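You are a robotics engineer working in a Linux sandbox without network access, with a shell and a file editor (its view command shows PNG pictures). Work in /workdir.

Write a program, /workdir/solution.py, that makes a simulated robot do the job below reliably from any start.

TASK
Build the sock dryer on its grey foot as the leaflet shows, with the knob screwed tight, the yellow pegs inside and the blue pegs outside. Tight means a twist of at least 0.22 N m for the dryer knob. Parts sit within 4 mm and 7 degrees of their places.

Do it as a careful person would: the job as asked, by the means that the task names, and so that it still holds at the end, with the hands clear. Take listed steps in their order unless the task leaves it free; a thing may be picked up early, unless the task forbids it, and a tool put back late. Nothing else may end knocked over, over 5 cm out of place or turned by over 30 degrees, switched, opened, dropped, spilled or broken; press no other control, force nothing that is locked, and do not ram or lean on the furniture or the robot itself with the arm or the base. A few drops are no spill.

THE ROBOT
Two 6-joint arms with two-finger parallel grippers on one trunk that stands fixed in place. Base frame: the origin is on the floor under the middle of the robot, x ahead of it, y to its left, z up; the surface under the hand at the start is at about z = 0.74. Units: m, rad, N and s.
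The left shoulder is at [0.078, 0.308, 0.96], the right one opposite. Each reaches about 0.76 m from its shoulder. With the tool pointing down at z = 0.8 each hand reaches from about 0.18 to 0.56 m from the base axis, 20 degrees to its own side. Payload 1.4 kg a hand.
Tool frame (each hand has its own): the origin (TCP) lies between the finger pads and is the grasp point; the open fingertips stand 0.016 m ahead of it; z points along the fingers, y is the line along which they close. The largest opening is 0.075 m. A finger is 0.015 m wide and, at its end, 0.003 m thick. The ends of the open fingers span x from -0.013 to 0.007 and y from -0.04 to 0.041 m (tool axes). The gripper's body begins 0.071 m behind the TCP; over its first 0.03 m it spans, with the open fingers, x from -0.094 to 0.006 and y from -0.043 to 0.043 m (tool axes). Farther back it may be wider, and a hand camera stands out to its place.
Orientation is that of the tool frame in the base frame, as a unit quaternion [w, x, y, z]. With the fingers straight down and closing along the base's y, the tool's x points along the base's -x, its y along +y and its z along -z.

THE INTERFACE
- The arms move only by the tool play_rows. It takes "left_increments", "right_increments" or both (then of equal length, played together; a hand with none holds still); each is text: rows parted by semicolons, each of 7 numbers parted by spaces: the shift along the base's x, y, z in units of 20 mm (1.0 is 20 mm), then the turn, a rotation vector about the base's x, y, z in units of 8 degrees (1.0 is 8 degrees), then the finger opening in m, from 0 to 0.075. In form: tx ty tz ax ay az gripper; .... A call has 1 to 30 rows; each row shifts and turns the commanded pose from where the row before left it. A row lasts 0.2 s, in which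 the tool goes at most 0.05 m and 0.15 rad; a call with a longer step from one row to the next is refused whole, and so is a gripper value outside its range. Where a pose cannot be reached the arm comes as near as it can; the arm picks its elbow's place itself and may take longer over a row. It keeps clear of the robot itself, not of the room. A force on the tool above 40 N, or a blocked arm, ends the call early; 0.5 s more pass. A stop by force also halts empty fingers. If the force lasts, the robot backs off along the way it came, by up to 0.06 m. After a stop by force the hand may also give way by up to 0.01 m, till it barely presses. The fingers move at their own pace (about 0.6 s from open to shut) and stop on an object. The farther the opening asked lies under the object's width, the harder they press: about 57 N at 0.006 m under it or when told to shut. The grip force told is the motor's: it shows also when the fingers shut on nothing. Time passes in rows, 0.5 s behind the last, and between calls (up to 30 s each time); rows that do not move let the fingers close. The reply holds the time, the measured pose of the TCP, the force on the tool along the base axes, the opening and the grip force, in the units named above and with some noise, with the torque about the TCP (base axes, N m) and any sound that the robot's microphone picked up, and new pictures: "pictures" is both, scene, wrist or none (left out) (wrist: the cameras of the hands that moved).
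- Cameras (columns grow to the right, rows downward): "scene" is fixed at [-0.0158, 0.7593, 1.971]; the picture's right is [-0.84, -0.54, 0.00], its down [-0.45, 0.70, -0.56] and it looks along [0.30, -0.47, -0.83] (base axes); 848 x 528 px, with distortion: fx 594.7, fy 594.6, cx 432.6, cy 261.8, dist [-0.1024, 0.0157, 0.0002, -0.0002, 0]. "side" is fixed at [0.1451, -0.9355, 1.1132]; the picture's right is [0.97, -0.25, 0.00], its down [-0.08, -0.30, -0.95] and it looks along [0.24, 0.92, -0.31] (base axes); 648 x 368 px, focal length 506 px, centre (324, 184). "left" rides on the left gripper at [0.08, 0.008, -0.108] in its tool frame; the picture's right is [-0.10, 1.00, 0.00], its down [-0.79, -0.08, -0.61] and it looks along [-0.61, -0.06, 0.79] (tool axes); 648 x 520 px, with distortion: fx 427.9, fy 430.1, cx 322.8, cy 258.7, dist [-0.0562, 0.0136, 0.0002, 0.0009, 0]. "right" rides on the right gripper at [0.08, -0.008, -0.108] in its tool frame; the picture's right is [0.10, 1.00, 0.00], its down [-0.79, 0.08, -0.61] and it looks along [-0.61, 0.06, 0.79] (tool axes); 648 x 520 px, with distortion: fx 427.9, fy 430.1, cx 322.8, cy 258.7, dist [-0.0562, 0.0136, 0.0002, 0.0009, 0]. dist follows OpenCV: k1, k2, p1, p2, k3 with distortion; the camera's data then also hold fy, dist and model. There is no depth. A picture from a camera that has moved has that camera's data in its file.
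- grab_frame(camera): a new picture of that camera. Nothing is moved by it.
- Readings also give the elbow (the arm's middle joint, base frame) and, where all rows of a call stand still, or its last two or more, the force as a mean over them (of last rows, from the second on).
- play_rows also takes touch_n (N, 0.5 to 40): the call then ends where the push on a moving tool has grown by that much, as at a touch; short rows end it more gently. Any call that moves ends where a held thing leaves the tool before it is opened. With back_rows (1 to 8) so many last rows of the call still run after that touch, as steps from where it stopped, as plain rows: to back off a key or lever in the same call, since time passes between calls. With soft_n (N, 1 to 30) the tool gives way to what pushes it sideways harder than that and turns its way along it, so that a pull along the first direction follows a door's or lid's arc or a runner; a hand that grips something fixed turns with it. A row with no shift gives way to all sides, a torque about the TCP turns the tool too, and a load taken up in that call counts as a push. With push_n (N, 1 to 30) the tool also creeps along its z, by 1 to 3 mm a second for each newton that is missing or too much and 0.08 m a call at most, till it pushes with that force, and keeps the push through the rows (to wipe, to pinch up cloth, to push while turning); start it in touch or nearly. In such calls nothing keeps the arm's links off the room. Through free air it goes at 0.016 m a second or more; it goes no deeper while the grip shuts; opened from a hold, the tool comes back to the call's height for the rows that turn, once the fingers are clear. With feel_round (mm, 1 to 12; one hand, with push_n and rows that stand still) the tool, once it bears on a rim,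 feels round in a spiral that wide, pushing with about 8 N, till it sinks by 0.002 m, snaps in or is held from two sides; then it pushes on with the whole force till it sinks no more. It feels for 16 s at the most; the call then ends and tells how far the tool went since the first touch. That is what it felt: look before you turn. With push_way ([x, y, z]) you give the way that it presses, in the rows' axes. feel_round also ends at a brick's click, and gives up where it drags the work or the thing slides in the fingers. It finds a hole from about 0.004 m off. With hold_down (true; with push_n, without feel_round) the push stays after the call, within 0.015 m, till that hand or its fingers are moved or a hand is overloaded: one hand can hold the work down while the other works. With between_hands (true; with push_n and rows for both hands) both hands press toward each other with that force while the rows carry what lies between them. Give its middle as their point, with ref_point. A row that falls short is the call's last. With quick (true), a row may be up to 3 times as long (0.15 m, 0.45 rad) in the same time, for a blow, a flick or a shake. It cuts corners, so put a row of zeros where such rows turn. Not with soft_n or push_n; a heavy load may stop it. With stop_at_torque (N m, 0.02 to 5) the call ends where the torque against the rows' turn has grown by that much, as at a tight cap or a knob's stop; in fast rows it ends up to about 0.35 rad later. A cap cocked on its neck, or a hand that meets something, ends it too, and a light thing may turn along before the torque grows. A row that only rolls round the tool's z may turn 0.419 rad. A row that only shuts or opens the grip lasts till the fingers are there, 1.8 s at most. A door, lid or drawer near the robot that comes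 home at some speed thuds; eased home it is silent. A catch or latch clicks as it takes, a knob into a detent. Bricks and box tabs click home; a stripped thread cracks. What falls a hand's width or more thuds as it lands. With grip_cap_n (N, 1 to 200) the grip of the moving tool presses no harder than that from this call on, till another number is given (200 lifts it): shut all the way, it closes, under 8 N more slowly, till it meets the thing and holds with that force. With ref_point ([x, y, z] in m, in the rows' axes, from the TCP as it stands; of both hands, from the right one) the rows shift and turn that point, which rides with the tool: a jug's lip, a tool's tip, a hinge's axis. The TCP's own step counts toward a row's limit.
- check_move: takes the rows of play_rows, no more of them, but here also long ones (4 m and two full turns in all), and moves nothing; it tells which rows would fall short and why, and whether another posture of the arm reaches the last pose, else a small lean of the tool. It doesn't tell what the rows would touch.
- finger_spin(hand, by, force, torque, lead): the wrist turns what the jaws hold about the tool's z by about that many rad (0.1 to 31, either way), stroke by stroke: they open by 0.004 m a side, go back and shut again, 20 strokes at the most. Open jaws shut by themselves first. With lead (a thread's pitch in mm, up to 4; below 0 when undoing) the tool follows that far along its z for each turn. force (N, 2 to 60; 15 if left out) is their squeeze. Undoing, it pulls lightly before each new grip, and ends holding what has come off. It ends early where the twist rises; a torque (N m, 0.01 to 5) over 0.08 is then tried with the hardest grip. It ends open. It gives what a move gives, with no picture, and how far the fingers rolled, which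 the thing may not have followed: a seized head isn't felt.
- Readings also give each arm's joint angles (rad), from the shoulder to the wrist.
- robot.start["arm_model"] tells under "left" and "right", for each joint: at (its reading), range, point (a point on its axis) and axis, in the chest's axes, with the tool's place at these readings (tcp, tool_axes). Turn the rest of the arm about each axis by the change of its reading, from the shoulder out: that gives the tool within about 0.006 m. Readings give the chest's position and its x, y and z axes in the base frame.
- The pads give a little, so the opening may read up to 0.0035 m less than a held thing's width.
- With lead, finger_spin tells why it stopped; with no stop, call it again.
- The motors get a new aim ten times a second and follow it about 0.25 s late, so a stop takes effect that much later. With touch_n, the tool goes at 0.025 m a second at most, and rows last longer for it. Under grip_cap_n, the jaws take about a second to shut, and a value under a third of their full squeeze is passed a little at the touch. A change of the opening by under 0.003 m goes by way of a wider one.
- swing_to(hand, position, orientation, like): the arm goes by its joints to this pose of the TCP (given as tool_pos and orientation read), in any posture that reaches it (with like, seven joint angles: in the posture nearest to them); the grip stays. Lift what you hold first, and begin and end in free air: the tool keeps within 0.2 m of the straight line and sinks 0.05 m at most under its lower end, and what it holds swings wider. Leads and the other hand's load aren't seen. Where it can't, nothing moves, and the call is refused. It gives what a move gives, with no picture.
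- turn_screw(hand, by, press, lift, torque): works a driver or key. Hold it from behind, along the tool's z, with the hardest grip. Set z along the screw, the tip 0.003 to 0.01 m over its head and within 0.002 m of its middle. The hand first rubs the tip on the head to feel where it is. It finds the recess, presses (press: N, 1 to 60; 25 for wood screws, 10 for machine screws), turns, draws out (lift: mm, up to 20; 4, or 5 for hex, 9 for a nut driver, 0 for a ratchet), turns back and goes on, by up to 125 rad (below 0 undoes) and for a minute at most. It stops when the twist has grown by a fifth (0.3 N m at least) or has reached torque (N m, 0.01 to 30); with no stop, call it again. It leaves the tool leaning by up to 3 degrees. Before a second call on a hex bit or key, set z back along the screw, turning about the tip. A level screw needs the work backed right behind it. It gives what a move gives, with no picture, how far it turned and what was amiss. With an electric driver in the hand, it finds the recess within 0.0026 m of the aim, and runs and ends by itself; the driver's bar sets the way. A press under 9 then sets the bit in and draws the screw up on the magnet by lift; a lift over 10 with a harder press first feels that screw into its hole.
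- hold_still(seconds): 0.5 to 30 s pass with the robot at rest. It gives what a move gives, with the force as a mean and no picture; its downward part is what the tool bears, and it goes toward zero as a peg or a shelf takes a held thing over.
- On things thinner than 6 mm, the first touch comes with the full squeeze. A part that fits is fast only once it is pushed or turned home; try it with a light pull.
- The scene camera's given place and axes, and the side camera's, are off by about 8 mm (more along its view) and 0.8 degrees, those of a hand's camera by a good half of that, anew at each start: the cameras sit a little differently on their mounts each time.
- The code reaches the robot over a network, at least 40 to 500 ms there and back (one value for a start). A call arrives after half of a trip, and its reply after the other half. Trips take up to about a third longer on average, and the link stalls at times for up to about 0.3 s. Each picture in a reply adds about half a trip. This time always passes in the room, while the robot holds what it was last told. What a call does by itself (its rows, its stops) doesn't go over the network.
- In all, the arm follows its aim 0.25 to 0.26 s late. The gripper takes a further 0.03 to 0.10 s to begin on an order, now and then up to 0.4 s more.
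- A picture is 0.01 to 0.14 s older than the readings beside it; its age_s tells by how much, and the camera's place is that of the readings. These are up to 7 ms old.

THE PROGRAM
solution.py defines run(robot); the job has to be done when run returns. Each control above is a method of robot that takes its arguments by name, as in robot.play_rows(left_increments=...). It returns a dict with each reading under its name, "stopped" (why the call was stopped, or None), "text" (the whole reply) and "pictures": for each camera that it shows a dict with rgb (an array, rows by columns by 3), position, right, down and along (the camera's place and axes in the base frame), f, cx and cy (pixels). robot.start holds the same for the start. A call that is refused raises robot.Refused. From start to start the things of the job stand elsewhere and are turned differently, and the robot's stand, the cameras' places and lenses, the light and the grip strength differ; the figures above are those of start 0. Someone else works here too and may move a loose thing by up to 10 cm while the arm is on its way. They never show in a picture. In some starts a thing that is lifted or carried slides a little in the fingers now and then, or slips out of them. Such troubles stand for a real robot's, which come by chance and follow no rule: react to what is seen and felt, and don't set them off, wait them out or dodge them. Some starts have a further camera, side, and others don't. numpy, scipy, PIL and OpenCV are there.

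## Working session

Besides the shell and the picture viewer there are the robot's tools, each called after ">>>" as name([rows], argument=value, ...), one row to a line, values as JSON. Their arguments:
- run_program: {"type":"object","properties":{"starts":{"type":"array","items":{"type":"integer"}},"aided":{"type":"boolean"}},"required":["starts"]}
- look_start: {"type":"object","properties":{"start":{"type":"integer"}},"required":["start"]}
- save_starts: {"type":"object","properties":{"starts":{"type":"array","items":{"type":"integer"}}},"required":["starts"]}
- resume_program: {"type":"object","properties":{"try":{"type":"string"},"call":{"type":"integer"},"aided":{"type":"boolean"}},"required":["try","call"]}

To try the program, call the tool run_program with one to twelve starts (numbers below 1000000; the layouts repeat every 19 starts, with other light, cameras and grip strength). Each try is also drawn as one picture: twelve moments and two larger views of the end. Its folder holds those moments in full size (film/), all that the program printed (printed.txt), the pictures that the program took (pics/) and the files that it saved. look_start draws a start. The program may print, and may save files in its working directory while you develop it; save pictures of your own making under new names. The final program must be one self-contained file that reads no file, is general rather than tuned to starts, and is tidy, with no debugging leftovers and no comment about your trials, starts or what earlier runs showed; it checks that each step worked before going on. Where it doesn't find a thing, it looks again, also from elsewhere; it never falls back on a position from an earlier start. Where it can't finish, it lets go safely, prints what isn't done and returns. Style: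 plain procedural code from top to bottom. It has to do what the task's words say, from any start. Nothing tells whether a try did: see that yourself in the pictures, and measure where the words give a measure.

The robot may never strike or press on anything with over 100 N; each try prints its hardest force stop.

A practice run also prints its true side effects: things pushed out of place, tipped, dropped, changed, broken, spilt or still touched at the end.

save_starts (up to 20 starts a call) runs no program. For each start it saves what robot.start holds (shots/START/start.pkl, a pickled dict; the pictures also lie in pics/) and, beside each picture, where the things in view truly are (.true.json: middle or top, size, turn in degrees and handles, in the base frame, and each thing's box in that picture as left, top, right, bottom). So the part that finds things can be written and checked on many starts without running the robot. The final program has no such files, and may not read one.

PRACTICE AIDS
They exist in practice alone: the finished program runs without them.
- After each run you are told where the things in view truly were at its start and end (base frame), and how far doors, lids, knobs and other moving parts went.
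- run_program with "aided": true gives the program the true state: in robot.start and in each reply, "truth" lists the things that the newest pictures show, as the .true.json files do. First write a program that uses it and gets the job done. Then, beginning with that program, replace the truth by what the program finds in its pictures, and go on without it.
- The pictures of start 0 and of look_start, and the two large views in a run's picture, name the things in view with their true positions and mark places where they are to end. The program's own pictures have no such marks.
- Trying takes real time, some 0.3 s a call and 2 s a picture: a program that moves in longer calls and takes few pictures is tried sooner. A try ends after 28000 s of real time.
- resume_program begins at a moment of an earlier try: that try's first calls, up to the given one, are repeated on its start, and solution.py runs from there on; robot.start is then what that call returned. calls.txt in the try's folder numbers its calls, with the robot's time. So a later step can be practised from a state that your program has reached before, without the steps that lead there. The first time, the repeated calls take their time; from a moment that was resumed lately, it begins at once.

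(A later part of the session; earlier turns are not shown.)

```bash
cd /workdir && ls && wc -l src/*.py x_dev.py
```

```text
__pycache__
build.py
cal1.pkl
cal1.py
cal1.txt
cal2.py
cal3.pkl
cal3.py
cal4.pkl
cal4.py
col1.py
core.py
cover.py
dev.py
du.py
ed.py
eng.py
fr1.py
fr2.py
geo.py
kin.py
models.py
p.prof
pics
runs
sheet.py
shots
solution.py
src
start0
t1.pkl
t1.py
t10.py
t11.py
t12.py
t13.py
t14.pkl
t14.py
t15.py
t16.py
t17.py
t18.py
t19.py
t2.py
t3.py
t4.py
t5.py
t6.py
t7.py
t8.pkl
t8.py
t9.py
tools_list.py
util.py
v
x_dev.py
x_play.py
x_survey.py
   156 src/10_geom.py
   199 src/15_models.py
   195 src/20_move.py
   239 src/30_vision.py
    86 src/35_calibrate.py
   180 src/40_room.py
   346 src/50_find.py
   217 src/60_plan.py
   303 src/70_handle.py
   191 src/80_job.py
    58 x_dev.py
  2170 total
```

```bash
cd /workdir && cat src/10_geom.py src/15_models.py
```

```text
"""Builds the sock dryer: dish, post, hub, arms, knob, yellow pegs, blue pegs.

Parts are found with the hand cameras by fitting edge models to the pictures.
Poses are 4x4 matrices in the base frame, in metres; the part drawings are in millimetres.
"""
import itertools

import cv2
import numpy as np
from scipy.sparse.csgraph import dijkstra
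from scipy.spatial import ConvexHull

cv2.setNumThreads(1)

TABLE = 0.74
MM = 0.001
DEG = np.pi / 180
UP = np.array([0, 0, 1.0])
EYE = np.eye(4)


class Trouble(Exception):
    """A step did not work out; the caller may try it another way."""


# ---------------------------------------------------------------- poses

def norm(v):
    return np.linalg.norm(v, axis=-1)


def unit(v):
    v = np.asarray(v, float)
    return v / np.maximum(norm(v), 1e-12)[..., None]


def shift(x, y=None, z=None):
    p = np.asarray(x, float) if y is None else np.stack(np.broadcast_arrays(x, y, z), -1)
    T = np.zeros(p.shape[:-1] + (4, 4)) + EYE
    T[..., :3, 3] = p
    return T


def turn(axis, angle):
    T = np.zeros(np.shape(angle) + (4, 4)) + EYE
    i, j = (axis + 1) % 3, (axis + 2) % 3
    T[..., i, i] = T[..., j, j] = np.cos(angle)
    T[..., j, i] = np.sin(angle)
    T[..., i, j] = -np.sin(angle)
    return T


def frame(x_axis, y_axis, z_axis, origin):
    T = np.eye(4)
    T[:3] = np.array([x_axis, y_axis, z_axis, origin]).T
    return T


def inv(T):
    out = np.zeros(T.shape) + EYE
    out[..., :3, :3] = np.swapaxes(T[..., :3, :3], -1, -2)
    out[..., :3, 3:] = -out[..., :3, :3] @ T[..., :3, 3:]
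    return out


def carry(T, points):
    """Points given in the frame T, in T's parent frame."""
    points = np.asarray(points, float)
    origin = T[..., None, :3, 3] if points.ndim > 1 else T[..., :3, 3]
    return points @ np.swapaxes(T[..., :3, :3], -1, -2) + origin


def delta(x):
    """The pose with the shift x[:3] and the rotation vector x[3:]."""
    T = np.eye(4)
    T[:3, :3] = cv2.Rodrigues(np.array(x[3:6], float))[0]
    T[:3, 3] = x[:3]
    return T


def twist(T):
    """The reverse of delta."""
    R = T[:3, :3]
    v = 0.5 * np.array([R[2, 1] - R[1, 2], R[0, 2] - R[2, 0], R[1, 0] - R[0, 1]])
    sine, cosine = norm(v), 0.5 * (np.trace(R) - 1)
    if cosine < -0.9:
        return np.r_[T[:3, 3], cv2.Rodrigues(np.ascontiguousarray(R))[0].ravel()]
    return np.r_[T[:3, 3], v * (np.arctan2(sine, cosine) / sine if sine > 1e-9 else 1)]


def blend(A, B, share):
    """The pose that lies this share of the way from A to B."""
    return A @ delta(share * twist(inv(A) @ B))


def heading(T):
    return np.arctan2(T[1, 0], T[0, 0])


def wrap(angle, period=2 * np.pi):
    return (angle + period / 2) % period - period / 2


def pointing(position, yaw, lean):
    """A tool pose with the fingers down, leaning toward the direction yaw."""
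    return shift(position) @ turn(2, yaw) @ turn(1, np.pi - np.asarray(lean))


# ---------------------------------------------------------------- the robot's arms

SIDE = {'left': 1, 'right': -1}
OTHER = {'left': 'right', 'right': 'left'}
LOWEST = np.array([-2.583, -1.536, 0.035, -1.536, 0.035, -2.059])
HIGHEST = np.array([3.019, 2.059, 3.054, 1.536, 3.107, 2.059])
WRIST_TO_TCP = shift(0.0444, 0, 0.1661)


def shoulder(hand):
    return np.array([0.06, 0.3 * SIDE[hand], 0.96])


def links(hand, q):
    """Frames of the upper arm, forearm, wrist link and tool at the joint angles q."""
    s = SIDE[hand]
    upper = shift(shoulder(hand)) @ turn(2, -s * q[..., 0]) @ shift([0.02, 0, 0]) @ turn(1, q[..., 1])
    fore = upper @ shift([0, 0, 0.264]) @ turn(1, q[..., 2])
    wrist = fore @ shift([-0.06, 0, 0.245]) @ turn(1, q[..., 3])
    tool = wrist @ shift([0, 0, 0.0741]) @ turn(0, -s * (q[..., 4] - np.pi / 2)) @ turn(2, -s * q[..., 5])
    return upper, fore, wrist, tool @ WRIST_TO_TCP


def joints(hand, T):
    """Joint angles for the tool poses T; NaN where the arm is too short."""
    s = SIDE[hand]
    w = carry(T, -WRIST_TO_TCP[:3, 3]) - shoulder(hand)
    swing = np.arctan2(w[..., 1], w[..., 0])
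    L = turn(2, -swing) @ T
    pitch = np.arctan2(L[..., 0, 2], L[..., 2, 2]) % (2 * np.pi)
    tilt = -np.arcsin(np.clip(L[..., 1, 2], -1, 1))
    M = turn(0, -tilt) @ turn(1, -pitch) @ L
    u = np.hypot(w[..., 0], w[..., 1]) - 0.02 - 0.0741 * np.sin(pitch)
    v = w[..., 2] - 0.0741 * np.cos(pitch)
    a, b = 0.264, np.hypot(0.245, 0.06)
    cosine = (u * u + v * v - a * a - b * b) / (2 * a * b)
    bend = np.arccos(np.where(np.abs(cosine) < 1, cosine, np.nan))
    q2 = np.arctan2(u, v) - np.arctan2(b * np.sin(bend), a + b * cosine)
    q3 = bend + np.arctan2(0.06, 0.245)
    roll = np.arctan2(M[..., 1, 0], M[..., 0, 0])
    return np.stack([-s * swing, q2, q3, pitch - q2 - q3, np.pi / 2 - s * tilt, -s * roll], -1)


def slack(q):
    """How far the joints are from their limits and from a stretched or folded arm, in rad."""
    room = np.minimum(q - LOWEST, HIGHEST - q).min(-1)
    room = np.minimum(room, np.minimum(0.5 * (q[..., 2] - 0.55), 1.3 - np.abs(q[..., 4] - np.pi / 2)))
    return np.nan_to_num(room, nan=-9)


# ---------------------------------------------------------------- drawings of the parts (mm)
# An edge row holds: point, direction, the normals of its two faces, rounding radius, type, colour.

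CONVEX, ROUND, CONCAVE = 0, 1, 2
TEAL, PLAIN, YELLOW, BLUE, WOOD, PURPLE = range(6)
CORNERS = np.array([[1, 1], [-1, 1], [-1, -1], [1, -1.0]])
FACES = np.array([[0, 1, 0], [-1, 0, 0], [0, -1, 0], [1, 0, 0.0]])


def line(a, b, face_a, face_b, count, radius=0, kind=CONVEX):
    a, b = np.array(a, float), np.array(b, float)
    margin = min(1 / norm(b - a), 0.2)
    s = margin + (1 - 2 * margin) * (np.arange(count) + 0.5) / count
    return np.c_[a + s[:, None] * (b - a), np.tile([*unit(b - a), *unit(face_a), *unit(face_b), radius, kind], (count, 1))]


def circle(r, z, face_a, face_b, count, radius=0, kind=CONVEX):
    """The faces are given as (outward, upward)."""
    angle = (np.arange(count) + 0.5) * 2 * np.pi / count
    out = np.c_[np.cos(angle), np.sin(angle), 0 * angle]
    return np.c_[out * r + UP * z, np.cross(UP, out), unit(out * face_a[0] + UP * face_a[1]),
                 unit(out * face_b[0] + UP * face_b[1]), np.tile([radius, kind], (count, 1))]


def flanks(r, z0, z1, count):
    return np.vstack([line(UP * z0, UP * z1, [s, 0, 0], [s, 0, 0], count, r, ROUND) for s in (1, -1)])


def rectangle(middle, hx, hy, z):
    return np.c_[CORNERS * [hx, hy] + middle, [z] * 4]


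def hole(middle, hx, hy, z, up=1, count=5):
    c = rectangle(middle, hx, hy, z)
    return np.vstack([line(c[i], c[(i + 1) % 4], UP * up, -FACES[i], count) for i in range(4)])


def column(levels, counts, bottom=0, top=0, radius=0):
    """Rectangular sections (hx, hy, z) from the bottom up; bottom and top give the points on each end edge."""
    rings = [rectangle((0, 0), hx - radius, hy - radius, z) for hx, hy, z in levels]
    rings[0][:, 2] += radius
    rings[-1][:, 2] -= radius
    faces = [[np.cross(a[(i + 1) % 4] - a[i], b[i] - a[i]) for i in range(4)] for a, b in zip(rings, rings[1:])]
    rows = []
    for i in range(4):
        rows += [line(a[i], b[i], f[i], f[i - 1], n, radius) for a, b, f, n in zip(rings, rings[1:], faces, counts)]
        rows += [line(rings[k][i], rings[k][(i + 1) % 4], faces[k][i], UP * up, n, radius)
                 for k, up, n in ((0, -1, bottom), (-1, 1, top)) if n]
    return np.vstack(rows)


def hull(points):
    """The bounding planes of a convex solid, in metres."""
    return np.unique(ConvexHull(np.array(points, float)).equations.round(6), axis=0) * [1, 1, 1, MM]


def box(x, y, hx, hy, z0, z1, count):
    edges = column([(hx, hy, z0), (hx, hy, z1)], (3,), count, count)
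    edges[:, :2] += x, y
    return edges


def block_corners(block):
    x, y, hx, hy, *levels = block
    angle = np.arange(16) * np.pi / 8
    outline = CORNERS * [hx, hy] + (x, y) if hy > 0 else np.c_[x + hx * np.cos(angle), y + hx * np.sin(angle)]
    return np.array([(*p, z) for p in outline for z in levels])


def make_model(colour, edges, blocks):
    """A block (x, y, hx, hy, z0, z1) is a box; with hy = 0 a drum of radius hx; with hy < 0 a ring with the bore -hy."""
    rows = np.vstack(edges)
    rows[:, [0, 1, 2, 12]] *= MM
    points = np.vstack([block_corners(b) * MM for b in blocks] or [rows[:, :3]])
    middle = (points.min(0) + points.max(0)) / 2
    return dict(edges=np.c_[rows, np.full(len(rows), colour)], solids=[hull(block_corners(b)) for b in blocks if b[3] >= 0],
                blocks=np.array(blocks, float) * MM, colour=colour, middle=middle, size=norm(points - middle).max())


def joined(model, others):
    """One model made of a model and others, given as (model, pose in the first one's frame)."""
    edges, solids = [model['edges']], list(model['solids'])
    for other, T in others:
        E = other['edges'].copy()
        E[:, :3], E[:, 3:6] = carry(T, E[:, :3]), E[:, 3:6] @ T[:3, :3].T
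        flat = E[:, 13] != ROUND
        E[flat, 6:12] = np.c_[E[flat, 6:9] @ T[:3, :3].T, E[flat, 9:12] @ T[:3, :3].T]
        edges.append(E)
        solids += [planes @ inv(T) for planes in other['solids']]
    return dict(model, edges=np.vstack(edges), solids=solids)


def draw_foot():
    return make_model(PLAIN, [circle(66.5, 15, (1, 0), (0, 1), 80, 3.5), circle(17, 52, (1, 0), (0, 1), 36),
                              flanks(17, 18.5, 52, 10), circle(17, 18.5, (1, 0), (0, 1), 24, kind=CONCAVE),
                              circle(70, 0, (1, 0), (0, -1), 50), hole((0, 0), 8.3, 8.3, 52, count=7)],
                      [(0, 0, 68, 0, 0, 18), (0, 0, 17, 0, 18, 52)])


def draw_dish():
    return make_model(TEAL, [circle(118.5, 14, (1, -0.6), (0, 1), 130), circle(106.5, 3.2, (-1, 0.6), (0, 1), 50, kind=CONCAVE),
                             circle(23.15, 26, (1, 0), (0, 1), 50), circle(17.8, 26, (-1, 0), (0, 1), 40),
                             circle(23.15, 3.2, (1, 0), (0, 1), 30, kind=CONCAVE), flanks(23.15, 3.2, 26, 6)],
                      [(0, 0, 23.1, 0, 3, 26), (0, 0, 118, 0, 0, 3), (0, 0, 118.5, -108, 0, 14)])


def draw_post():
    return make_model(PLAIN, [column([(6, 6, 0), (8, 8, 2), (8, 8, 177)], (1, 45), 3, 5),
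                              column([(6, 6, 177), (6, 6, 194), (4.7, 4.7, 196)], (6, 1), top=3), flanks(3.5, 196, 214, 5)],
                      [(0, 0, 8, 8, 2, 177), (0, 0, 6, 6, 177, 195), (0, 0, 3.5, 0, 195, 214)])


def draw_hub():
    pockets = [hole((s * 18.1, 0), 3.9, 4.9, 22, count=4) for s in (1, -1)]
    pockets += [hole((0, s * 18.1), 4.9, 3.9, 22, count=4) for s in (1, -1)]
    return make_model(TEAL, [circle(28, 22, (1, 0), (0, 1), 56), circle(28, 0, (1, 0), (0, -1), 56), flanks(28, 0, 22, 7),
                             hole((0, 0), 6.25, 6.25, 22), hole((0, 0), 6.25, 6.25, 0, -1), *pockets], [(0, 0, 28, 0, 0, 22)])


def draw_arm():
    """The origin is where the tenon leaves the bar; x runs outward along the bar."""
    edges = [column([(1.7, 2.4, -20), (3.6, 4.45, -15.7), (3.6, 4.45, 0)], (2, 6), bottom=2)]
    for z, up in ((0, -1), (10, 1)):
        edges += [line([-4, s * 9, z], [99, s * 9, z], UP * up, [0, s, 0], 26) for s in (1, -1)]
        edges += [line([x, -6, z], [x, 6, z], UP * up, [s, 0, 0], 5) for x, s in ((-7, -1), (102, 1))]
        edges += [hole((x * 1000, 0), 8.37, 4.91, z, up) for x in SLOTS]
    edges += [line([x, k * 6, 0], [x, k * 6, 10], [s, 0, 0], [0, k, 0], 4, 3) for x, s in ((-4, -1), (99, 1)) for k in (1, -1)]
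    return make_model(PLAIN, edges, [(47.5, 0, 53.7, 9, 0, 10), (0, 0, 3.6, 4.45, -19, 0)])


def draw_knob():
    return make_model(TEAL, [circle(20, 0, (1, 0), (0, -1), 44), flanks(20, 0, 10.2, 6), circle(18.7, 13.2, (1, 0), (0.3, 1), 44),
                             circle(18.7, 10.2, (1, 0), (1, 0.5), 30, kind=CONCAVE)],
                      [(0, 0, 19.5, 0, 0, 10), (0, 0, 18.2, 0, 10, 13), (0, 0, 7, 0, 13, 17)])


def draw_peg_head(colour):
    return make_model(colour, [column([(11, 7, 0), (11, 7, 12)], (4,), 6, 6, 2.5)], [(0, 0, 10.3, 6.2, 0.8, 11.2)])


def draw_peg(colour):
    """The origin is in the middle of the head's underside; x runs along the head."""
    edges = [draw_peg_head(colour)['edges'][:, :14] / [MM, MM, MM, *[1] * 9, MM, 1],
             column([(2.9, 4.5, -52), (5.65, 4.5, -43.3), (7.75, 4.5, -11), (7.75, 4.5, 0)], (5, 14, 4), bottom=6)]
    edges += [line([-4.8, s * 4.5, -11], [4.8, s * 4.5, -11], [0, s, 0], -UP, 6) for s in (1, -1)]
    return make_model(colour, edges, [(0, 0, 10.3, 6.2, 0.8, 11.2), (0, 0, 7.5, 4.4, -14, 1), (0, 0, 5.6, 4.4, -43, -14),
                                      (0, 0, 2.8, 4.4, -52, -43)])


def draw_stand():
    return make_model(WOOD, [box(0, 0, 105, 42, 54.5, 68, 14), box(0, 0, 105, 53, 0, 7.7, 10)],
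                      [(0, 0, 105, 42, 0, 68), (0, 0, 105, 53, 0, 7.7)])


def draw_rack():
    rails = [(0, s * 30, 90, 5, 0, 23.5) for s in (1, -1)]
    bars = [(s * 83, 0, 5, 25, 0, 8) for s in (1, -1)]
    return make_model(WOOD, [box(*rail, 14) for rail in rails], rails + bars)


def draw_block():
    return make_model(WOOD, [box(0, 0, 35, 35, 0, 45, 10)], [(0, 0, 35, 35, 0, 45)])


def draw_leaflet():
    """The origin is in the middle of its lower edge; it leans back along x."""
    edges = [line([0, -213, 2], [0, 213, 2], [-1, 0, 0.55], -UP, 60)]
    edges += [line([0, s * 213, 2], [82, s * 213, 150], [-1, 0, 0.55], [0, s, 0], 25) for s in (1, -1)]
    steps = ((-3, 0, 40), (18, 40, 90), (45, 90, 160), (83, 160, 280))
    return make_model(PLAIN, edges, [((x + 175) / 2, 0, (175 - x) / 2, 216, z0, z1) for x, z0, z1 in steps])


def draw_fingers(width):
    """The outline of the fingers as their own camera sees it."""
    outline = [(6.16, 24.68, -53.31), (5.94, 7.43, -11.63), (5.73, 2.6, 16.13), (5.21, 0, 15.59),
               (-5.13, 0, 15.62), (-17.66, 0, 1.51), (-45.11, 1.85, -29)]
    edges = []
    for s in (1, -1):
        points = [(x, s * (width / MM / 2 + t), z) for x, t, z in outline]
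        edges += [line(a, b, [1, 0, 0], [1, 0, 0], n) for a, b, n in zip(points, points[1:], (20, 14, 3, 5, 10, 10))]
    return make_model(PLAIN, edges, [])


def gripper_solids(width):
    return [s - np.c_[np.zeros((len(s), 3)), s[:, 1] * side * width / 2] for s, side in zip(GRIPPER, (1, -1, 0))]


FINGER = [(5.7, 0, 16), (5.7, 2.6, 16), (-5.1, 0, 16), (-5.1, 2.6, 16), (6.2, 0, -56), (6.2, 26, -56), (-68, 0, -56), (-68, 26, -56)]
GRIPPER = [hull(np.array(FINGER) * [1, s, 1]) for s in (1, -1)] + [hull(list(itertools.product((-94, 10), (-68, 68), (-55, -90))))]
SLOTS = (0.0441, 0.0841)
STAND_PLACES = [shift([x, y, 0.068]) for y in (-0.024, 0.024) for x in (-0.069, -0.023, 0.023, 0.069)]
STAND_PEGS = ['yellow', 'yellow', 'blue', 'blue', 'blue', 'blue', 'yellow', 'yellow']
POST_IN_BLOCK = shift(UP * 0.008)
MODELS = dict(foot=draw_foot(), dish=draw_dish(), post=draw_post(), hub=draw_hub(), arm=draw_arm(), knob=draw_knob(),
              yellow=draw_peg(YELLOW), blue=draw_peg(BLUE), stand=draw_stand(), rack=draw_rack(), block=draw_block(),
              leaflet=draw_leaflet())
HEADS = dict(yellow=draw_peg_head(YELLOW), blue=draw_peg_head(BLUE))
```

```bash
cd /workdir && cat src/20_move.py src/30_vision.py
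```

```text
# ---------------------------------------------------------------- moving the hands

OPEN = 0.075
PLAY = 0.0032
STICTION = np.array([4.5e-3 + PLAY, 9e-3, 8e-3, 7e-3, 7e-3, 6.5e-3])
MID_POSTURE = np.array([0.3, 0.3, 1.7, 1.1, 1.57, 0])
# joint zeros, joint gains, joint terms that only turn the tool, tool shift and turn, base shift and turn
ERROR_SIZES = np.repeat([0.015, 0.012, 0.02, 0.002, 0.02, 0.002, 0.01], [6, 6, 6, 3, 3, 3, 3])
CAMERA_MOUNT = {'left': delta([0.0797, 0.0078, -0.1070, -0.4966, -0.5471, 1.6008]),
                'right': delta([0.0799, -0.0076, -0.1077, -0.5338, -0.4835, 1.4153])}

STATE = {}   # the robot and its last reply
HANDS = {}   # for each hand: readings, last command, calibration, what it holds
PARTS = {}   # for each thing on the table: kind, pose, what it rests on


def read_pose(reply, hand):
    w, *v = reply[hand + '_orientation']
    return delta(np.r_[reply[hand + '_tool_pos'], 2 * np.arctan2(norm(v), w) * unit(v)])


def tool_at(hand, q, errors=None):
    """Where the tool truly is when the joints read q. ERROR_SIZES lists the terms."""
    e = HANDS[hand]['errors'] if errors is None else errors
    q = q + e[:6] + e[6:12] * (q - MID_POSTURE)
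    T, turned = links(hand, np.array([q, q + e[12:18]]))[3]
    base = delta(e[24:30])
    T[..., :3, :3] = base[:3, :3] @ turned[..., :3, :3]
    T[..., :3, 3] += base[:3, 3]
    return T @ delta(e[18:24])


def joints_for(hand, T, rounds=3):
    """What the joints read when the tool truly is at T."""
    read = T @ inv(tool(hand)) @ links(hand, HANDS[hand]['q'])[3]
    for _ in range(rounds - 1):
        read = read @ inv(tool_at(hand, joints(hand, read))) @ T
    return joints(hand, read)


def tool(hand):
    return tool_at(hand, HANDS[hand]['q'])


def take_reading(hand, read):
    """The first joint has play: the arm follows its motor only once that is taken up."""
    H = HANDS[hand]
    H['motors'] = read
    H['q'] = np.r_[np.clip(H['turned_at'], read[0] - PLAY, read[0] + PLAY), read[1:]]
    H['turned_at'] = H['q'][0]
    if H['holds']:
        PARTS[H['holds']]['T'] = tool(hand) @ H['grasp']


def take_reply(reply):
    STATE['reply'] = reply
    for hand, H in HANDS.items():
        read = joints(hand, read_pose(reply, hand))
        take_reading(hand, read if np.isfinite(read).all() else np.delete(reply[hand + '_joint angles'], 2))
        H['width'] = reply[hand + '_gripper_width']


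def set_up(robot):
    PARTS.clear()
    STATE.clear()
    STATE.update(robot=robot, sightings=[], random=np.random.default_rng(1))
    for hand in SIDE:
        HANDS[hand] = dict(sent=read_pose(robot.start, hand), sag=np.array([1, -2.5, -2.5, 0, 1, 1]) * 1e-3,
                           turned_at=robot.start[hand + '_joint angles'][0], errors=np.zeros(len(ERROR_SIZES)),
                           mount=CAMERA_MOUNT[hand], opening=OPEN, holds=None)
    take_reply(robot.start)


def commands(hand, path, idle):
    """Poses to command so that the sticky joints follow the path, and each joint's last direction."""
    H = HANDS[hand]
    lead = np.zeros(6) if idle else (joints(hand, H['sent']) - H['q'] - H['sag']) / STICTION
    lead = np.clip(np.nan_to_num(lead), -1, 1)
    aims = []
    for before, q in zip([H['q'], *path], path):
        lead = np.clip(lead + (q - before) / 1e-3, -1, 1)
        aims.append(q + H['sag'] + STICTION * lead)
    return links(hand, np.clip(aims, LOWEST + 0.005, HIGHEST - 0.005))[3], lead


def rows_between(poses, openings):
    steps = [np.r_[b[:3, 3] - a[:3, 3], twist(b @ inv(a))[3:]] for a, b in zip(poses, poses[1:])]
    return np.c_[np.array(steps) / np.repeat([0.02, 8 * DEG], 3), openings]


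def send(poses, **options):
    """Plays the commanded poses of one or both hands; returns why the robot stopped, or None."""
    tables = {h: rows_between([HANDS[h]['sent'], *P], [HANDS[h]['opening']] * len(P)) for h, P in poses.items()}
    size = np.max([np.maximum(norm(t[:, :3]) / 2.4, norm(t[:, 3:6]) / 1.05) for t in tables.values()], 0)
    pieces = size.astype(int) + 1
    for t in tables.values():
        t[:, :6] /= pieces[:, None]
    tables = {h: np.repeat(t, pieces, 0) for h, t in tables.items()}
    for first in range(0, pieces.sum(), 30):
        rows = {h + '_increments': ';'.join(' '.join('%.5f' % v for v in row) for row in t[first:first + 30])
                for h, t in tables.items()}
        reply = STATE['robot'].play_rows(pictures='none', **rows, **options)
        take_reply(reply)
        for hand, t in tables.items():
            H = HANDS[hand]
            for row in t[first:first + 30]:
                H['sent'] = shift(H['sent'][:3, 3] + 0.02 * row[:3]) @ delta(np.r_[0, 0, 0, 8 * DEG * row[3:6]]) @ shift(-H['sent'][:3, 3]) @ H['sent']
            if reply['stopped']:
                H['sent'] = read_pose(reply, hand)
        for hand, H in HANDS.items():
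            if has_slipped(hand):
                raise Trouble('the %s slipped out of the %s hand' % (H['holds'], hand))
        if reply['stopped']:
            return reply['stopped']
    return None


def has_slipped(hand):
    H = HANDS[hand]
    return H['holds'] and H['opening'] == 0 and H['width'] < H['held_width'] - 0.005


def follow(paths, free=True, **options):
    """Follows joint paths, one row a point. In free air it learns how far the joints sag."""
    count = max(len(path) for path in paths.values())
    plans = {h: commands(h, [*path, *[path[-1]] * (count - len(path))], False) for h, path in paths.items()}
    for hand, path in paths.items():
        swing = np.r_[HANDS[hand]['q'][0], np.array(path)[:, 0]]
        moving = np.nonzero(np.abs(np.diff(swing)) > 1e-6)[0]
        turns = np.nonzero(np.diff(np.sign(np.diff(swing)[moving])))[0]
        HANDS[hand]['turned_at'] = swing[moving[turns[-1] + 1] if len(turns) else 0]
    stopped = send({h: plan[0] for h, plan in plans.items()}, **options)
    if free and not stopped:
        for hand, (_, lead) in plans.items():
            miss = np.clip(paths[hand][-1] - HANDS[hand]['q'], -0.015, 0.015)
            HANDS[hand]['sag'] = np.clip(HANDS[hand]['sag'] + 0.5 * miss * (np.abs(lead) > 0.9), -0.035, 0.035)
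    return stopped


def paced(hand, corners, step=0.035):
    """A joint path through the corners, in rows that start and end gently."""
    corners = np.array(corners)
    fine = np.vstack([np.linspace(a, b, 8, endpoint=False) for a, b in zip(corners, corners[1:])] + [corners[-1]])
    moves = rows_between(links(hand, fine)[3], np.zeros(len(fine) - 1))
    cost = np.max([norm(moves[:, :3]) * 0.02 / step, norm(moves[:, 3:6]) * 1.15,
                   np.abs(np.diff(fine, axis=0)).max(1) / 0.16], 0)
    clock = np.r_[0, np.cumsum(cost + 1e-9)]
    rows = int(clock[-1]) + 3
    speed = np.minimum(np.minimum(np.arange(rows) + 1, 0.6 * (rows - np.arange(rows))), 2.0)
    times = np.cumsum(speed) / speed.sum() * clock[-1]
    return np.array([np.interp(times, clock, fine[:, j]) for j in range(6)]).T


def straight(hand, goal, start=None, step=0.01):
    """Joint angles along the straight line to the goal."""
    start = tool(hand) if start is None else start
    way = twist(inv(start) @ goal)
    count = int(max(norm(way[:3]) / step, norm(way[3:]) / 0.08)) + 1
    return joints_for(hand, np.array([start @ delta(way * s) for s in np.linspace(0, 1, count + 1)]))


def slide_to(hand, goal, step=0.012, free=True):
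    """Moves the tool along a straight line."""
    path = straight(hand, goal)
    if slack(path[1:]).min() < -0.02:
        raise Trouble('out of reach')
    return follow({hand: paced(hand, path, step)}, free)


def settle(hand, goal, within=0.7 * MM, tip=(0, 0, 0), tries=4):
    """Nudges the tool till the point tip (tool frame) is where the goal puts it."""
    for _ in range(tries):
        now = tool(hand)
        if norm(carry(now, tip) - carry(goal, tip)) < within and norm(twist(inv(now) @ goal)[3:]) < 0.6 * DEG:
            return
        path = straight(hand, goal, step=0.004)[1:]
        if slack(path).min() < -0.02:
            raise Trouble('out of reach')
        if follow({hand: [*path, path[-1]]}):
            return


def relax(hand, opening=None):
    """Takes the arm's push off whatever it touches; then sets the fingers, if an opening is given."""
    rest = commands(hand, [HANDS[hand]['q']], True)[0]
    send({hand: rest})
    if opening is not None:
        fingers(hand, opening)


def fingers(hand, opening, **options):
    HANDS[hand]['opening'] = float(np.clip(opening, 0, OPEN))
    send({hand: [HANDS[hand]['sent']]}, **options)


# ---------------------------------------------------------------- fitting drawings to pictures

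VAGUE = np.diag(np.repeat([0.05, 0.5], 3) ** -2)


def ramp(value, low, high):
    return np.clip((value - low) / (high - low), 0, 1)


def chroma(rgb, blur):
    g = np.log(cv2.GaussianBlur(rgb.astype(np.float32), (0, 0), blur) + 4)
    return g[..., 0] - g[..., 1], g[..., 2] - g[..., 1]


def layers(pic):
    """The picture's tones (times 50) and how much each pixel has of each colour (0 to 255)."""
    if 'layers' not in pic:
        g = np.sqrt(pic['rgb'].astype(np.float32) / 255 + 0.01) * 100
        tones = g @ np.array([[1 / 3, 1.5, 0.75], [1 / 3, -1.5, 0.75], [1 / 3, 0, -1.5]], np.float32)
        a, b = (c - np.float32(t) for c, t in zip(chroma(pic['rgb'], 0.9), HANDS[pic['hand']]['table_colour']))
        yellow = ramp(-b, 0.5, 0.75) * ramp(a, 0, 0.1)
        colours = [ramp(-a, 0.12, 0.3) * ramp(b, 0.26, 0.19),
                   ramp(a + b, 0.05, 0.12) * ramp(np.abs(a - 0.08), 0.16, 0.1) * ramp(np.abs(b - 0.13), 0.19, 0.14),
                   yellow, ramp(b, 0.25, 0.4) * ramp(-a, 0, 0.12), ramp(a, 0.15, 0.24) * ramp(-b, 0.05, 0.15) * (1 - yellow),
                   ramp(a, 0.1, 0.2) * ramp(b, 0.3, 0.45)]
        pic['layers'] = (cv2.GaussianBlur(tones, (0, 0), 0.6) * 50).astype(np.int16), (np.array(colours) * 255).astype(np.uint8)
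    return pic['layers']


def project(pic, X):
    """Pixels of the points X, given in the camera's frame."""
    x, y = (X[..., k] / np.maximum(X[..., 2], 1e-4) for k in (0, 1))
    k1, k2, p1, p2 = pic.get('dist', np.zeros(5))[:4]
    r2 = np.minimum(x * x + y * y, 2.0)
    s = 1 + k1 * r2 + k2 * r2 * r2
    return np.stack([pic['f'] * (x * s + 2 * p1 * x * y + p2 * (r2 + 2 * x * x)) + pic['cx'],
                     pic.get('fy', pic['f']) * (y * s + p1 * (r2 + 2 * y * y) + 2 * p2 * x * y) + pic['cy']], -1)


def sight_line(pic, uv):
    K = np.array([[pic['f'], 0, pic['cx']], [0, pic.get('fy', pic['f']), pic['cy']], [0, 0, 1.0]])
    xy = cv2.undistortPoints(np.array([[uv]], float), K, np.array(pic.get('dist', np.zeros(5)), float))
    return np.r_[xy.ravel(), 1]


def in_picture(pic, X, uv, border=3):
    height, width = pic['rgb'].shape[:2]
    return (X[..., 2] > 0.02) & (uv > border).all(-1) & (uv < [width - 1 - border, height - 1 - border]).all(-1)


def hidden(eye, X, solids, grow=-0.0003):
    """Which of the points X have one of the solids between them and the eye."""
    ray = X - eye
    out = np.zeros(len(X), bool)
    for planes in solids:
        speed = ray @ planes[:, :3].T
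        speed[np.abs(speed) < 1e-12] = 1e-12
        t = -(planes[:, :3] @ eye + planes[:, 3] - grow) / speed
        enter, leave = np.where(speed < 0, t, 0).max(1), np.where(speed > 0, t, 9).min(1)
        out |= (enter < leave) & (enter < 1 - 0.001 / norm(ray)) & (leave > 0)
    return out


def covered(pic, X, covers):
    """Which points (base frame) are behind one of the covers: (solids, pose, margin)."""
    out = np.zeros(len(X), bool)
    for solids, T, grow in covers:
        back = inv(T)
        out[~out] = hidden(carry(back, pic['T'][:3, 3]), carry(back, X[~out]), solids, grow)
    return out


def outline(pic, model, T, covers):
    """The model's visible edge points: rows, points (part frame), pixels, outward normals, whether a crease."""
    E = model['edges']
    along, A, B, radius, kind = E[:, 3:6], E[:, 6:9], E[:, 9:12], E[:, 12:13], E[:, 13]
    view = inv(pic['T']) @ T
    eye = inv(view)[:3, 3]
    v = unit(eye - E[:, :3])
    a, b, end_on = (A * v).sum(1), (B * v).sum(1), (along * v).sum(1)
    out = unit(np.cross(along, v))
    out *= np.where(kind == ROUND, A[:, 0], np.sign((out * (A + B)).sum(1)))[:, None]
    toward = unit(v - along * end_on[:, None])
    s = np.clip(radius / np.maximum(((eye - E[:, :3]) * toward).sum(1), 1e-4)[:, None], 0, 0.9)
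    crease = (a > 0) & (b > 0) & (kind != ROUND)
    X = E[:, :3] + radius * np.where(crease[:, None], unit(A + B), out * np.sqrt(1 - s * s) + toward * s)
    uv = project(pic, carry(view, X))
    facing = (kind == ROUND) | (np.where(kind == CONCAVE, np.minimum(a, b), np.maximum(a, b)) > 0.12)
    rows = np.nonzero(facing & (np.abs(end_on) < 0.97) & in_picture(pic, carry(view, X), uv))[0]
    rows = rows[~hidden(eye, X[rows], model['solids'])]
    rows = rows[~covered(pic, carry(T, X[rows]), covers)]
    X, uv = X[rows], uv[rows]
    tangent, outward = (project(pic, carry(view, X + 1e-4 * d[rows])) - uv for d in (along, out))
    normal = unit(tangent[:, ::-1] * [1, -1])
    normal *= np.where((outward * normal).sum(1) < 0, -1, 1)[:, None]
    return rows, X, uv, normal, crease[rows]


def colour_at(pic, colour, uv):
    maps = layers(pic)[1]
    u, v = (np.clip(uv[..., k].round().astype(int), 0, maps.shape[2 - k] - 1) for k in (0, 1))
    return maps[colour, v, u] / 255


def nearest_edges(pic, uv, normal, colour, crease, span):
    """For each point: the offset of the likeliest edge along its normal, and how far to trust it."""
    s = np.arange(-span - 1.5, span + 1.6, 0.5)
    track = uv[:, None] + s[None, :, None] * normal[:, None]
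    tones = 0
    for k in (-1.5, 0, 1.5):
        at = (track + k * (normal[:, ::-1] * [1, -1])[:, None]).astype(np.float32)
        tones = tones + cv2.remap(layers(pic)[0], at[..., 0], at[..., 1], cv2.INTER_LINEAR, borderMode=cv2.BORDER_REPLICATE) / 150
    slope = norm(tones[:, 2:] - tones[:, :-2])
    inside, outside = (colour_at(pic, colour[:, None], track[:, 2:-2] + k * normal[:, None]) for k in (-2.2, 2.2))
    liking = (0.3 + 0.7 * inside) * (1 - 0.4 * outside * ~crease[:, None])
    peak = (slope[:, 1:-1] >= slope[:, 2:]) & (slope[:, 1:-1] > slope[:, :-2])
    merit = peak * np.sqrt(np.minimum(slope[:, 1:-1], 12)) * liking * np.exp(-0.5 * (s[2:-2] / (0.6 * span)) ** 2)
    k, r = merit.argmax(1), np.arange(len(uv))
    before, top, after = slope[r, k], slope[r, k + 1], slope[r, k + 2]
    offset = s[k + 2] + np.clip(0.25 * (before - after) / np.minimum(before - 2 * top + after, -1e-6), -0.5, 0.5)
    return offset, ramp(top, 0.5, 2.5) * (merit.max(1) > 0), inside[r, k]


def fit(pic, model, guess, axes, doubt, covers, start=None, spans=(6, 4, 3, 2, 2)):
    """Refines a pose. doubt: how far the guess may be off along and about the axes of the frame 'axes'."""
    to_camera, from_part = inv(pic['T']) @ axes, inv(axes) @ guess
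    x = np.zeros(6) if start is None else twist(inv(axes) @ start @ inv(from_part))
    prior = np.diag(np.asarray(doubt, float) ** -2)
    for span in spans:
        rows, X, uv, normal, crease = outline(pic, model, axes @ delta(x) @ from_part, covers)
        if len(rows) < 12:
            return dict(T=guess, score=0, count=0, shown=0)
        offset, trust, inside = nearest_edges(pic, uv, normal, model['edges'][rows, 14].astype(int), crease, span)
        J = np.array([((project(pic, carry(to_camera @ delta(x + e) @ from_part, X)) - uv) * normal).sum(1) / 1e-6
                      for e in np.eye(6) * 1e-6]).T
        share, step = np.where(crease, 0.35, 1.0), np.zeros(6)
        for power in (1, 1, 2, 2):
            weight = 0.5 * trust * share * (0.4 + 0.6 * inside) / (1 + ((J @ step - offset) / (0.25 * span)) ** 2) ** power
            H = J.T @ (J * weight[:, None])
            step = np.linalg.solve(H + prior, J.T @ (weight * offset) - prior @ x)
        x = x + step
    good = ramp(np.abs(J @ step - offset), 1.3, 0.6) * ramp(trust, 0, 0.4) * share
    unbiased = x + np.linalg.solve(H + VAGUE, J.T @ (weight * (offset - J @ step)))
    return dict(T=axes @ delta(x) @ from_part, score=(good * (0.3 + 0.7 * ramp(inside, 0, 0.5))).sum() / share.sum(),
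                count=good.sum(), shown=len(rows), strain=np.sqrt(x @ prior @ x), axes=axes, spread=np.linalg.inv(H + prior),
                unbiased=axes @ delta(unbiased) @ from_part, information=H + VAGUE)


def scan(pic, model, poses, reach, covers):
    """Slides each pose over the picture by up to reach pixels; gives (match, pose), the best first."""
    drawn = [(T, outline(pic, model, T, covers)) for T in poses]
    drawn = [(T, o) for T, o in drawn if len(o[0]) >= 12]
    if not drawn:
        return []
    tones, colours = layers(pic)
    pixels = np.vstack([o[2] for _, o in drawn])
    corner = pixels.min(0).astype(int) - 5 - reach
    size = pixels.max(0).astype(int) + 6 + reach - corner
    used = np.unique(model['edges'][:, 14]).astype(int)
    move = np.c_[np.eye(2), -corner].astype(np.float32)
    patch = cv2.warpAffine(tones, move, tuple(size), borderMode=cv2.BORDER_REPLICATE).astype(np.float32) / 50
    patch = cv2.GaussianBlur(patch, (0, 0), 0.8)
    gx, gy = cv2.Sobel(patch, -1, 1, 0, scale=1 / 8), cv2.Sobel(patch, -1, 0, 1, scale=1 / 8)
    power = (gx * gx + gy * gy).sum(2)
    gain = 1 / ((np.sqrt(power) + 1e-3) * (np.sqrt(power) + 1.5))
    tint = cv2.warpAffine(colours[used].max(0), move, tuple(size)).astype(np.float32) / 255
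    field = cv2.GaussianBlur(np.dstack([(gx * gx - gy * gy).sum(2) * gain, 2 * (gx * gy).sum(2) * gain, tint]), (0, 0), 1.0)
    found = []
    for T, (_, X, uv, normal, crease) in drawn:
        stencil = np.zeros((*(size - 2 * reach)[::-1], 3), np.float32)
        share = np.where(crease, 0.35, 1.0)
        for layer, side, value in ((0, 0, normal[:, 0] ** 2 - normal[:, 1] ** 2), (1, 0, 2 * normal.prod(1)),
                                   (2, -2.5, 0.5), (2, 3, -0.25 * ~crease)):
            u, v = (uv + side * normal - corner - reach).round().astype(int).T
            np.add.at(stencil[..., layer], (v, u), value * share / (share.sum() + 15))
        _, match, _, at = cv2.minMaxLoc(cv2.matchTemplate(field, stencil, cv2.TM_CCORR))
        middle = carry(inv(pic['T']) @ T, X.mean(0))
        moved = sight_line(pic, project(pic, middle) + at - reach) * middle[2]
        found.append((match, shift(pic['T'][:3, :3] @ (moved - middle)) @ T))
    return sorted(found, key=lambda f: -f[0])


def take_picture(hand, pic=None):
    """A new picture of the hand's camera, with the camera's pose as well as it is known."""
    pic = dict(pic or STATE['robot'].grab_frame(camera=hand)['pictures'][hand], hand=hand)
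    read = delta(twist(frame(pic['right'], pic['down'], pic['along'], pic['position']))) @ inv(CAMERA_MOUNT[hand])
    take_reading(hand, joints(hand, read))
    pic.update(q=HANDS[hand]['q'], width=HANDS[hand]['width'], other_tool=tool(OTHER[hand]), other_width=HANDS[OTHER[hand]]['width'])
    return place_camera(pic)


def place_camera(pic):
    pic['tool'] = tool_at(pic['hand'], pic['q'])
    pic['T'] = pic['tool'] @ HANDS[pic['hand']]['mount']
    return pic


def in_view(pic, points, covers):
    """Pixels of the points (base frame), and which of them are in view."""
    X = carry(inv(pic['T']), points)
    uv = project(pic, X)
    seen = in_picture(pic, X, uv) & (norm(X) < 0.62)
    seen[seen] = ~covered(pic, points[seen], covers)
    return uv, seen


def own_covers(pic, margin=0.6 * MM):
    return [(gripper_solids(pic['width']), pic['tool'], margin), (TRUNK_SOLIDS, EYE, 0.005)]


def learn_table_colour(hand, pictures):
    """Colours are judged against the bare table's."""
    grid = np.mgrid[0.2:0.62:0.01, -0.55:0.55:0.01, TABLE:TABLE + 0.5].reshape(3, -1).T
    samples = []
    for pic in pictures:
        uv, seen = in_view(pic, grid, own_covers(pic, 2 * MM))
        u, v = uv[seen].astype(int).T
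        samples.append(np.stack([c[v, u] for c in chroma(pic['rgb'], 1.5)], -1))
    samples = np.vstack(samples)
    colour = max(samples[::25], key=lambda s: (norm(samples - s) < 0.04).sum())
    HANDS[hand]['table_colour'] = np.median(samples[norm(samples - colour) < 0.06], axis=0)


def learn_mount(hand, pictures):
    """Finds from the fingers' outline how the camera sits on the gripper."""
    fits = []
    for pic in pictures:
        model = draw_fingers(pic['width'])
        _, start = scan(pic, model, [pic['tool'] @ shift(UP * z) for z in np.arange(-16, 17, 2) * MM], 40, [])[0]
        found = fit(pic, model, pic['tool'], pic['T'], [0.006] * 3 + [0.005] * 3, [], start)
        fits.append((found['score'], twist(inv(found['T']) @ pic['T'])))
    fits.sort(key=lambda f: -f[0])
    HANDS[hand]['mount'] = delta(np.median([f[1] for f in fits[:3]], axis=0))


TRUNK = (-30, 0, 192, 437, 840, 863)
TRUNK_SOLIDS = [hull(block_corners(TRUNK))]
```

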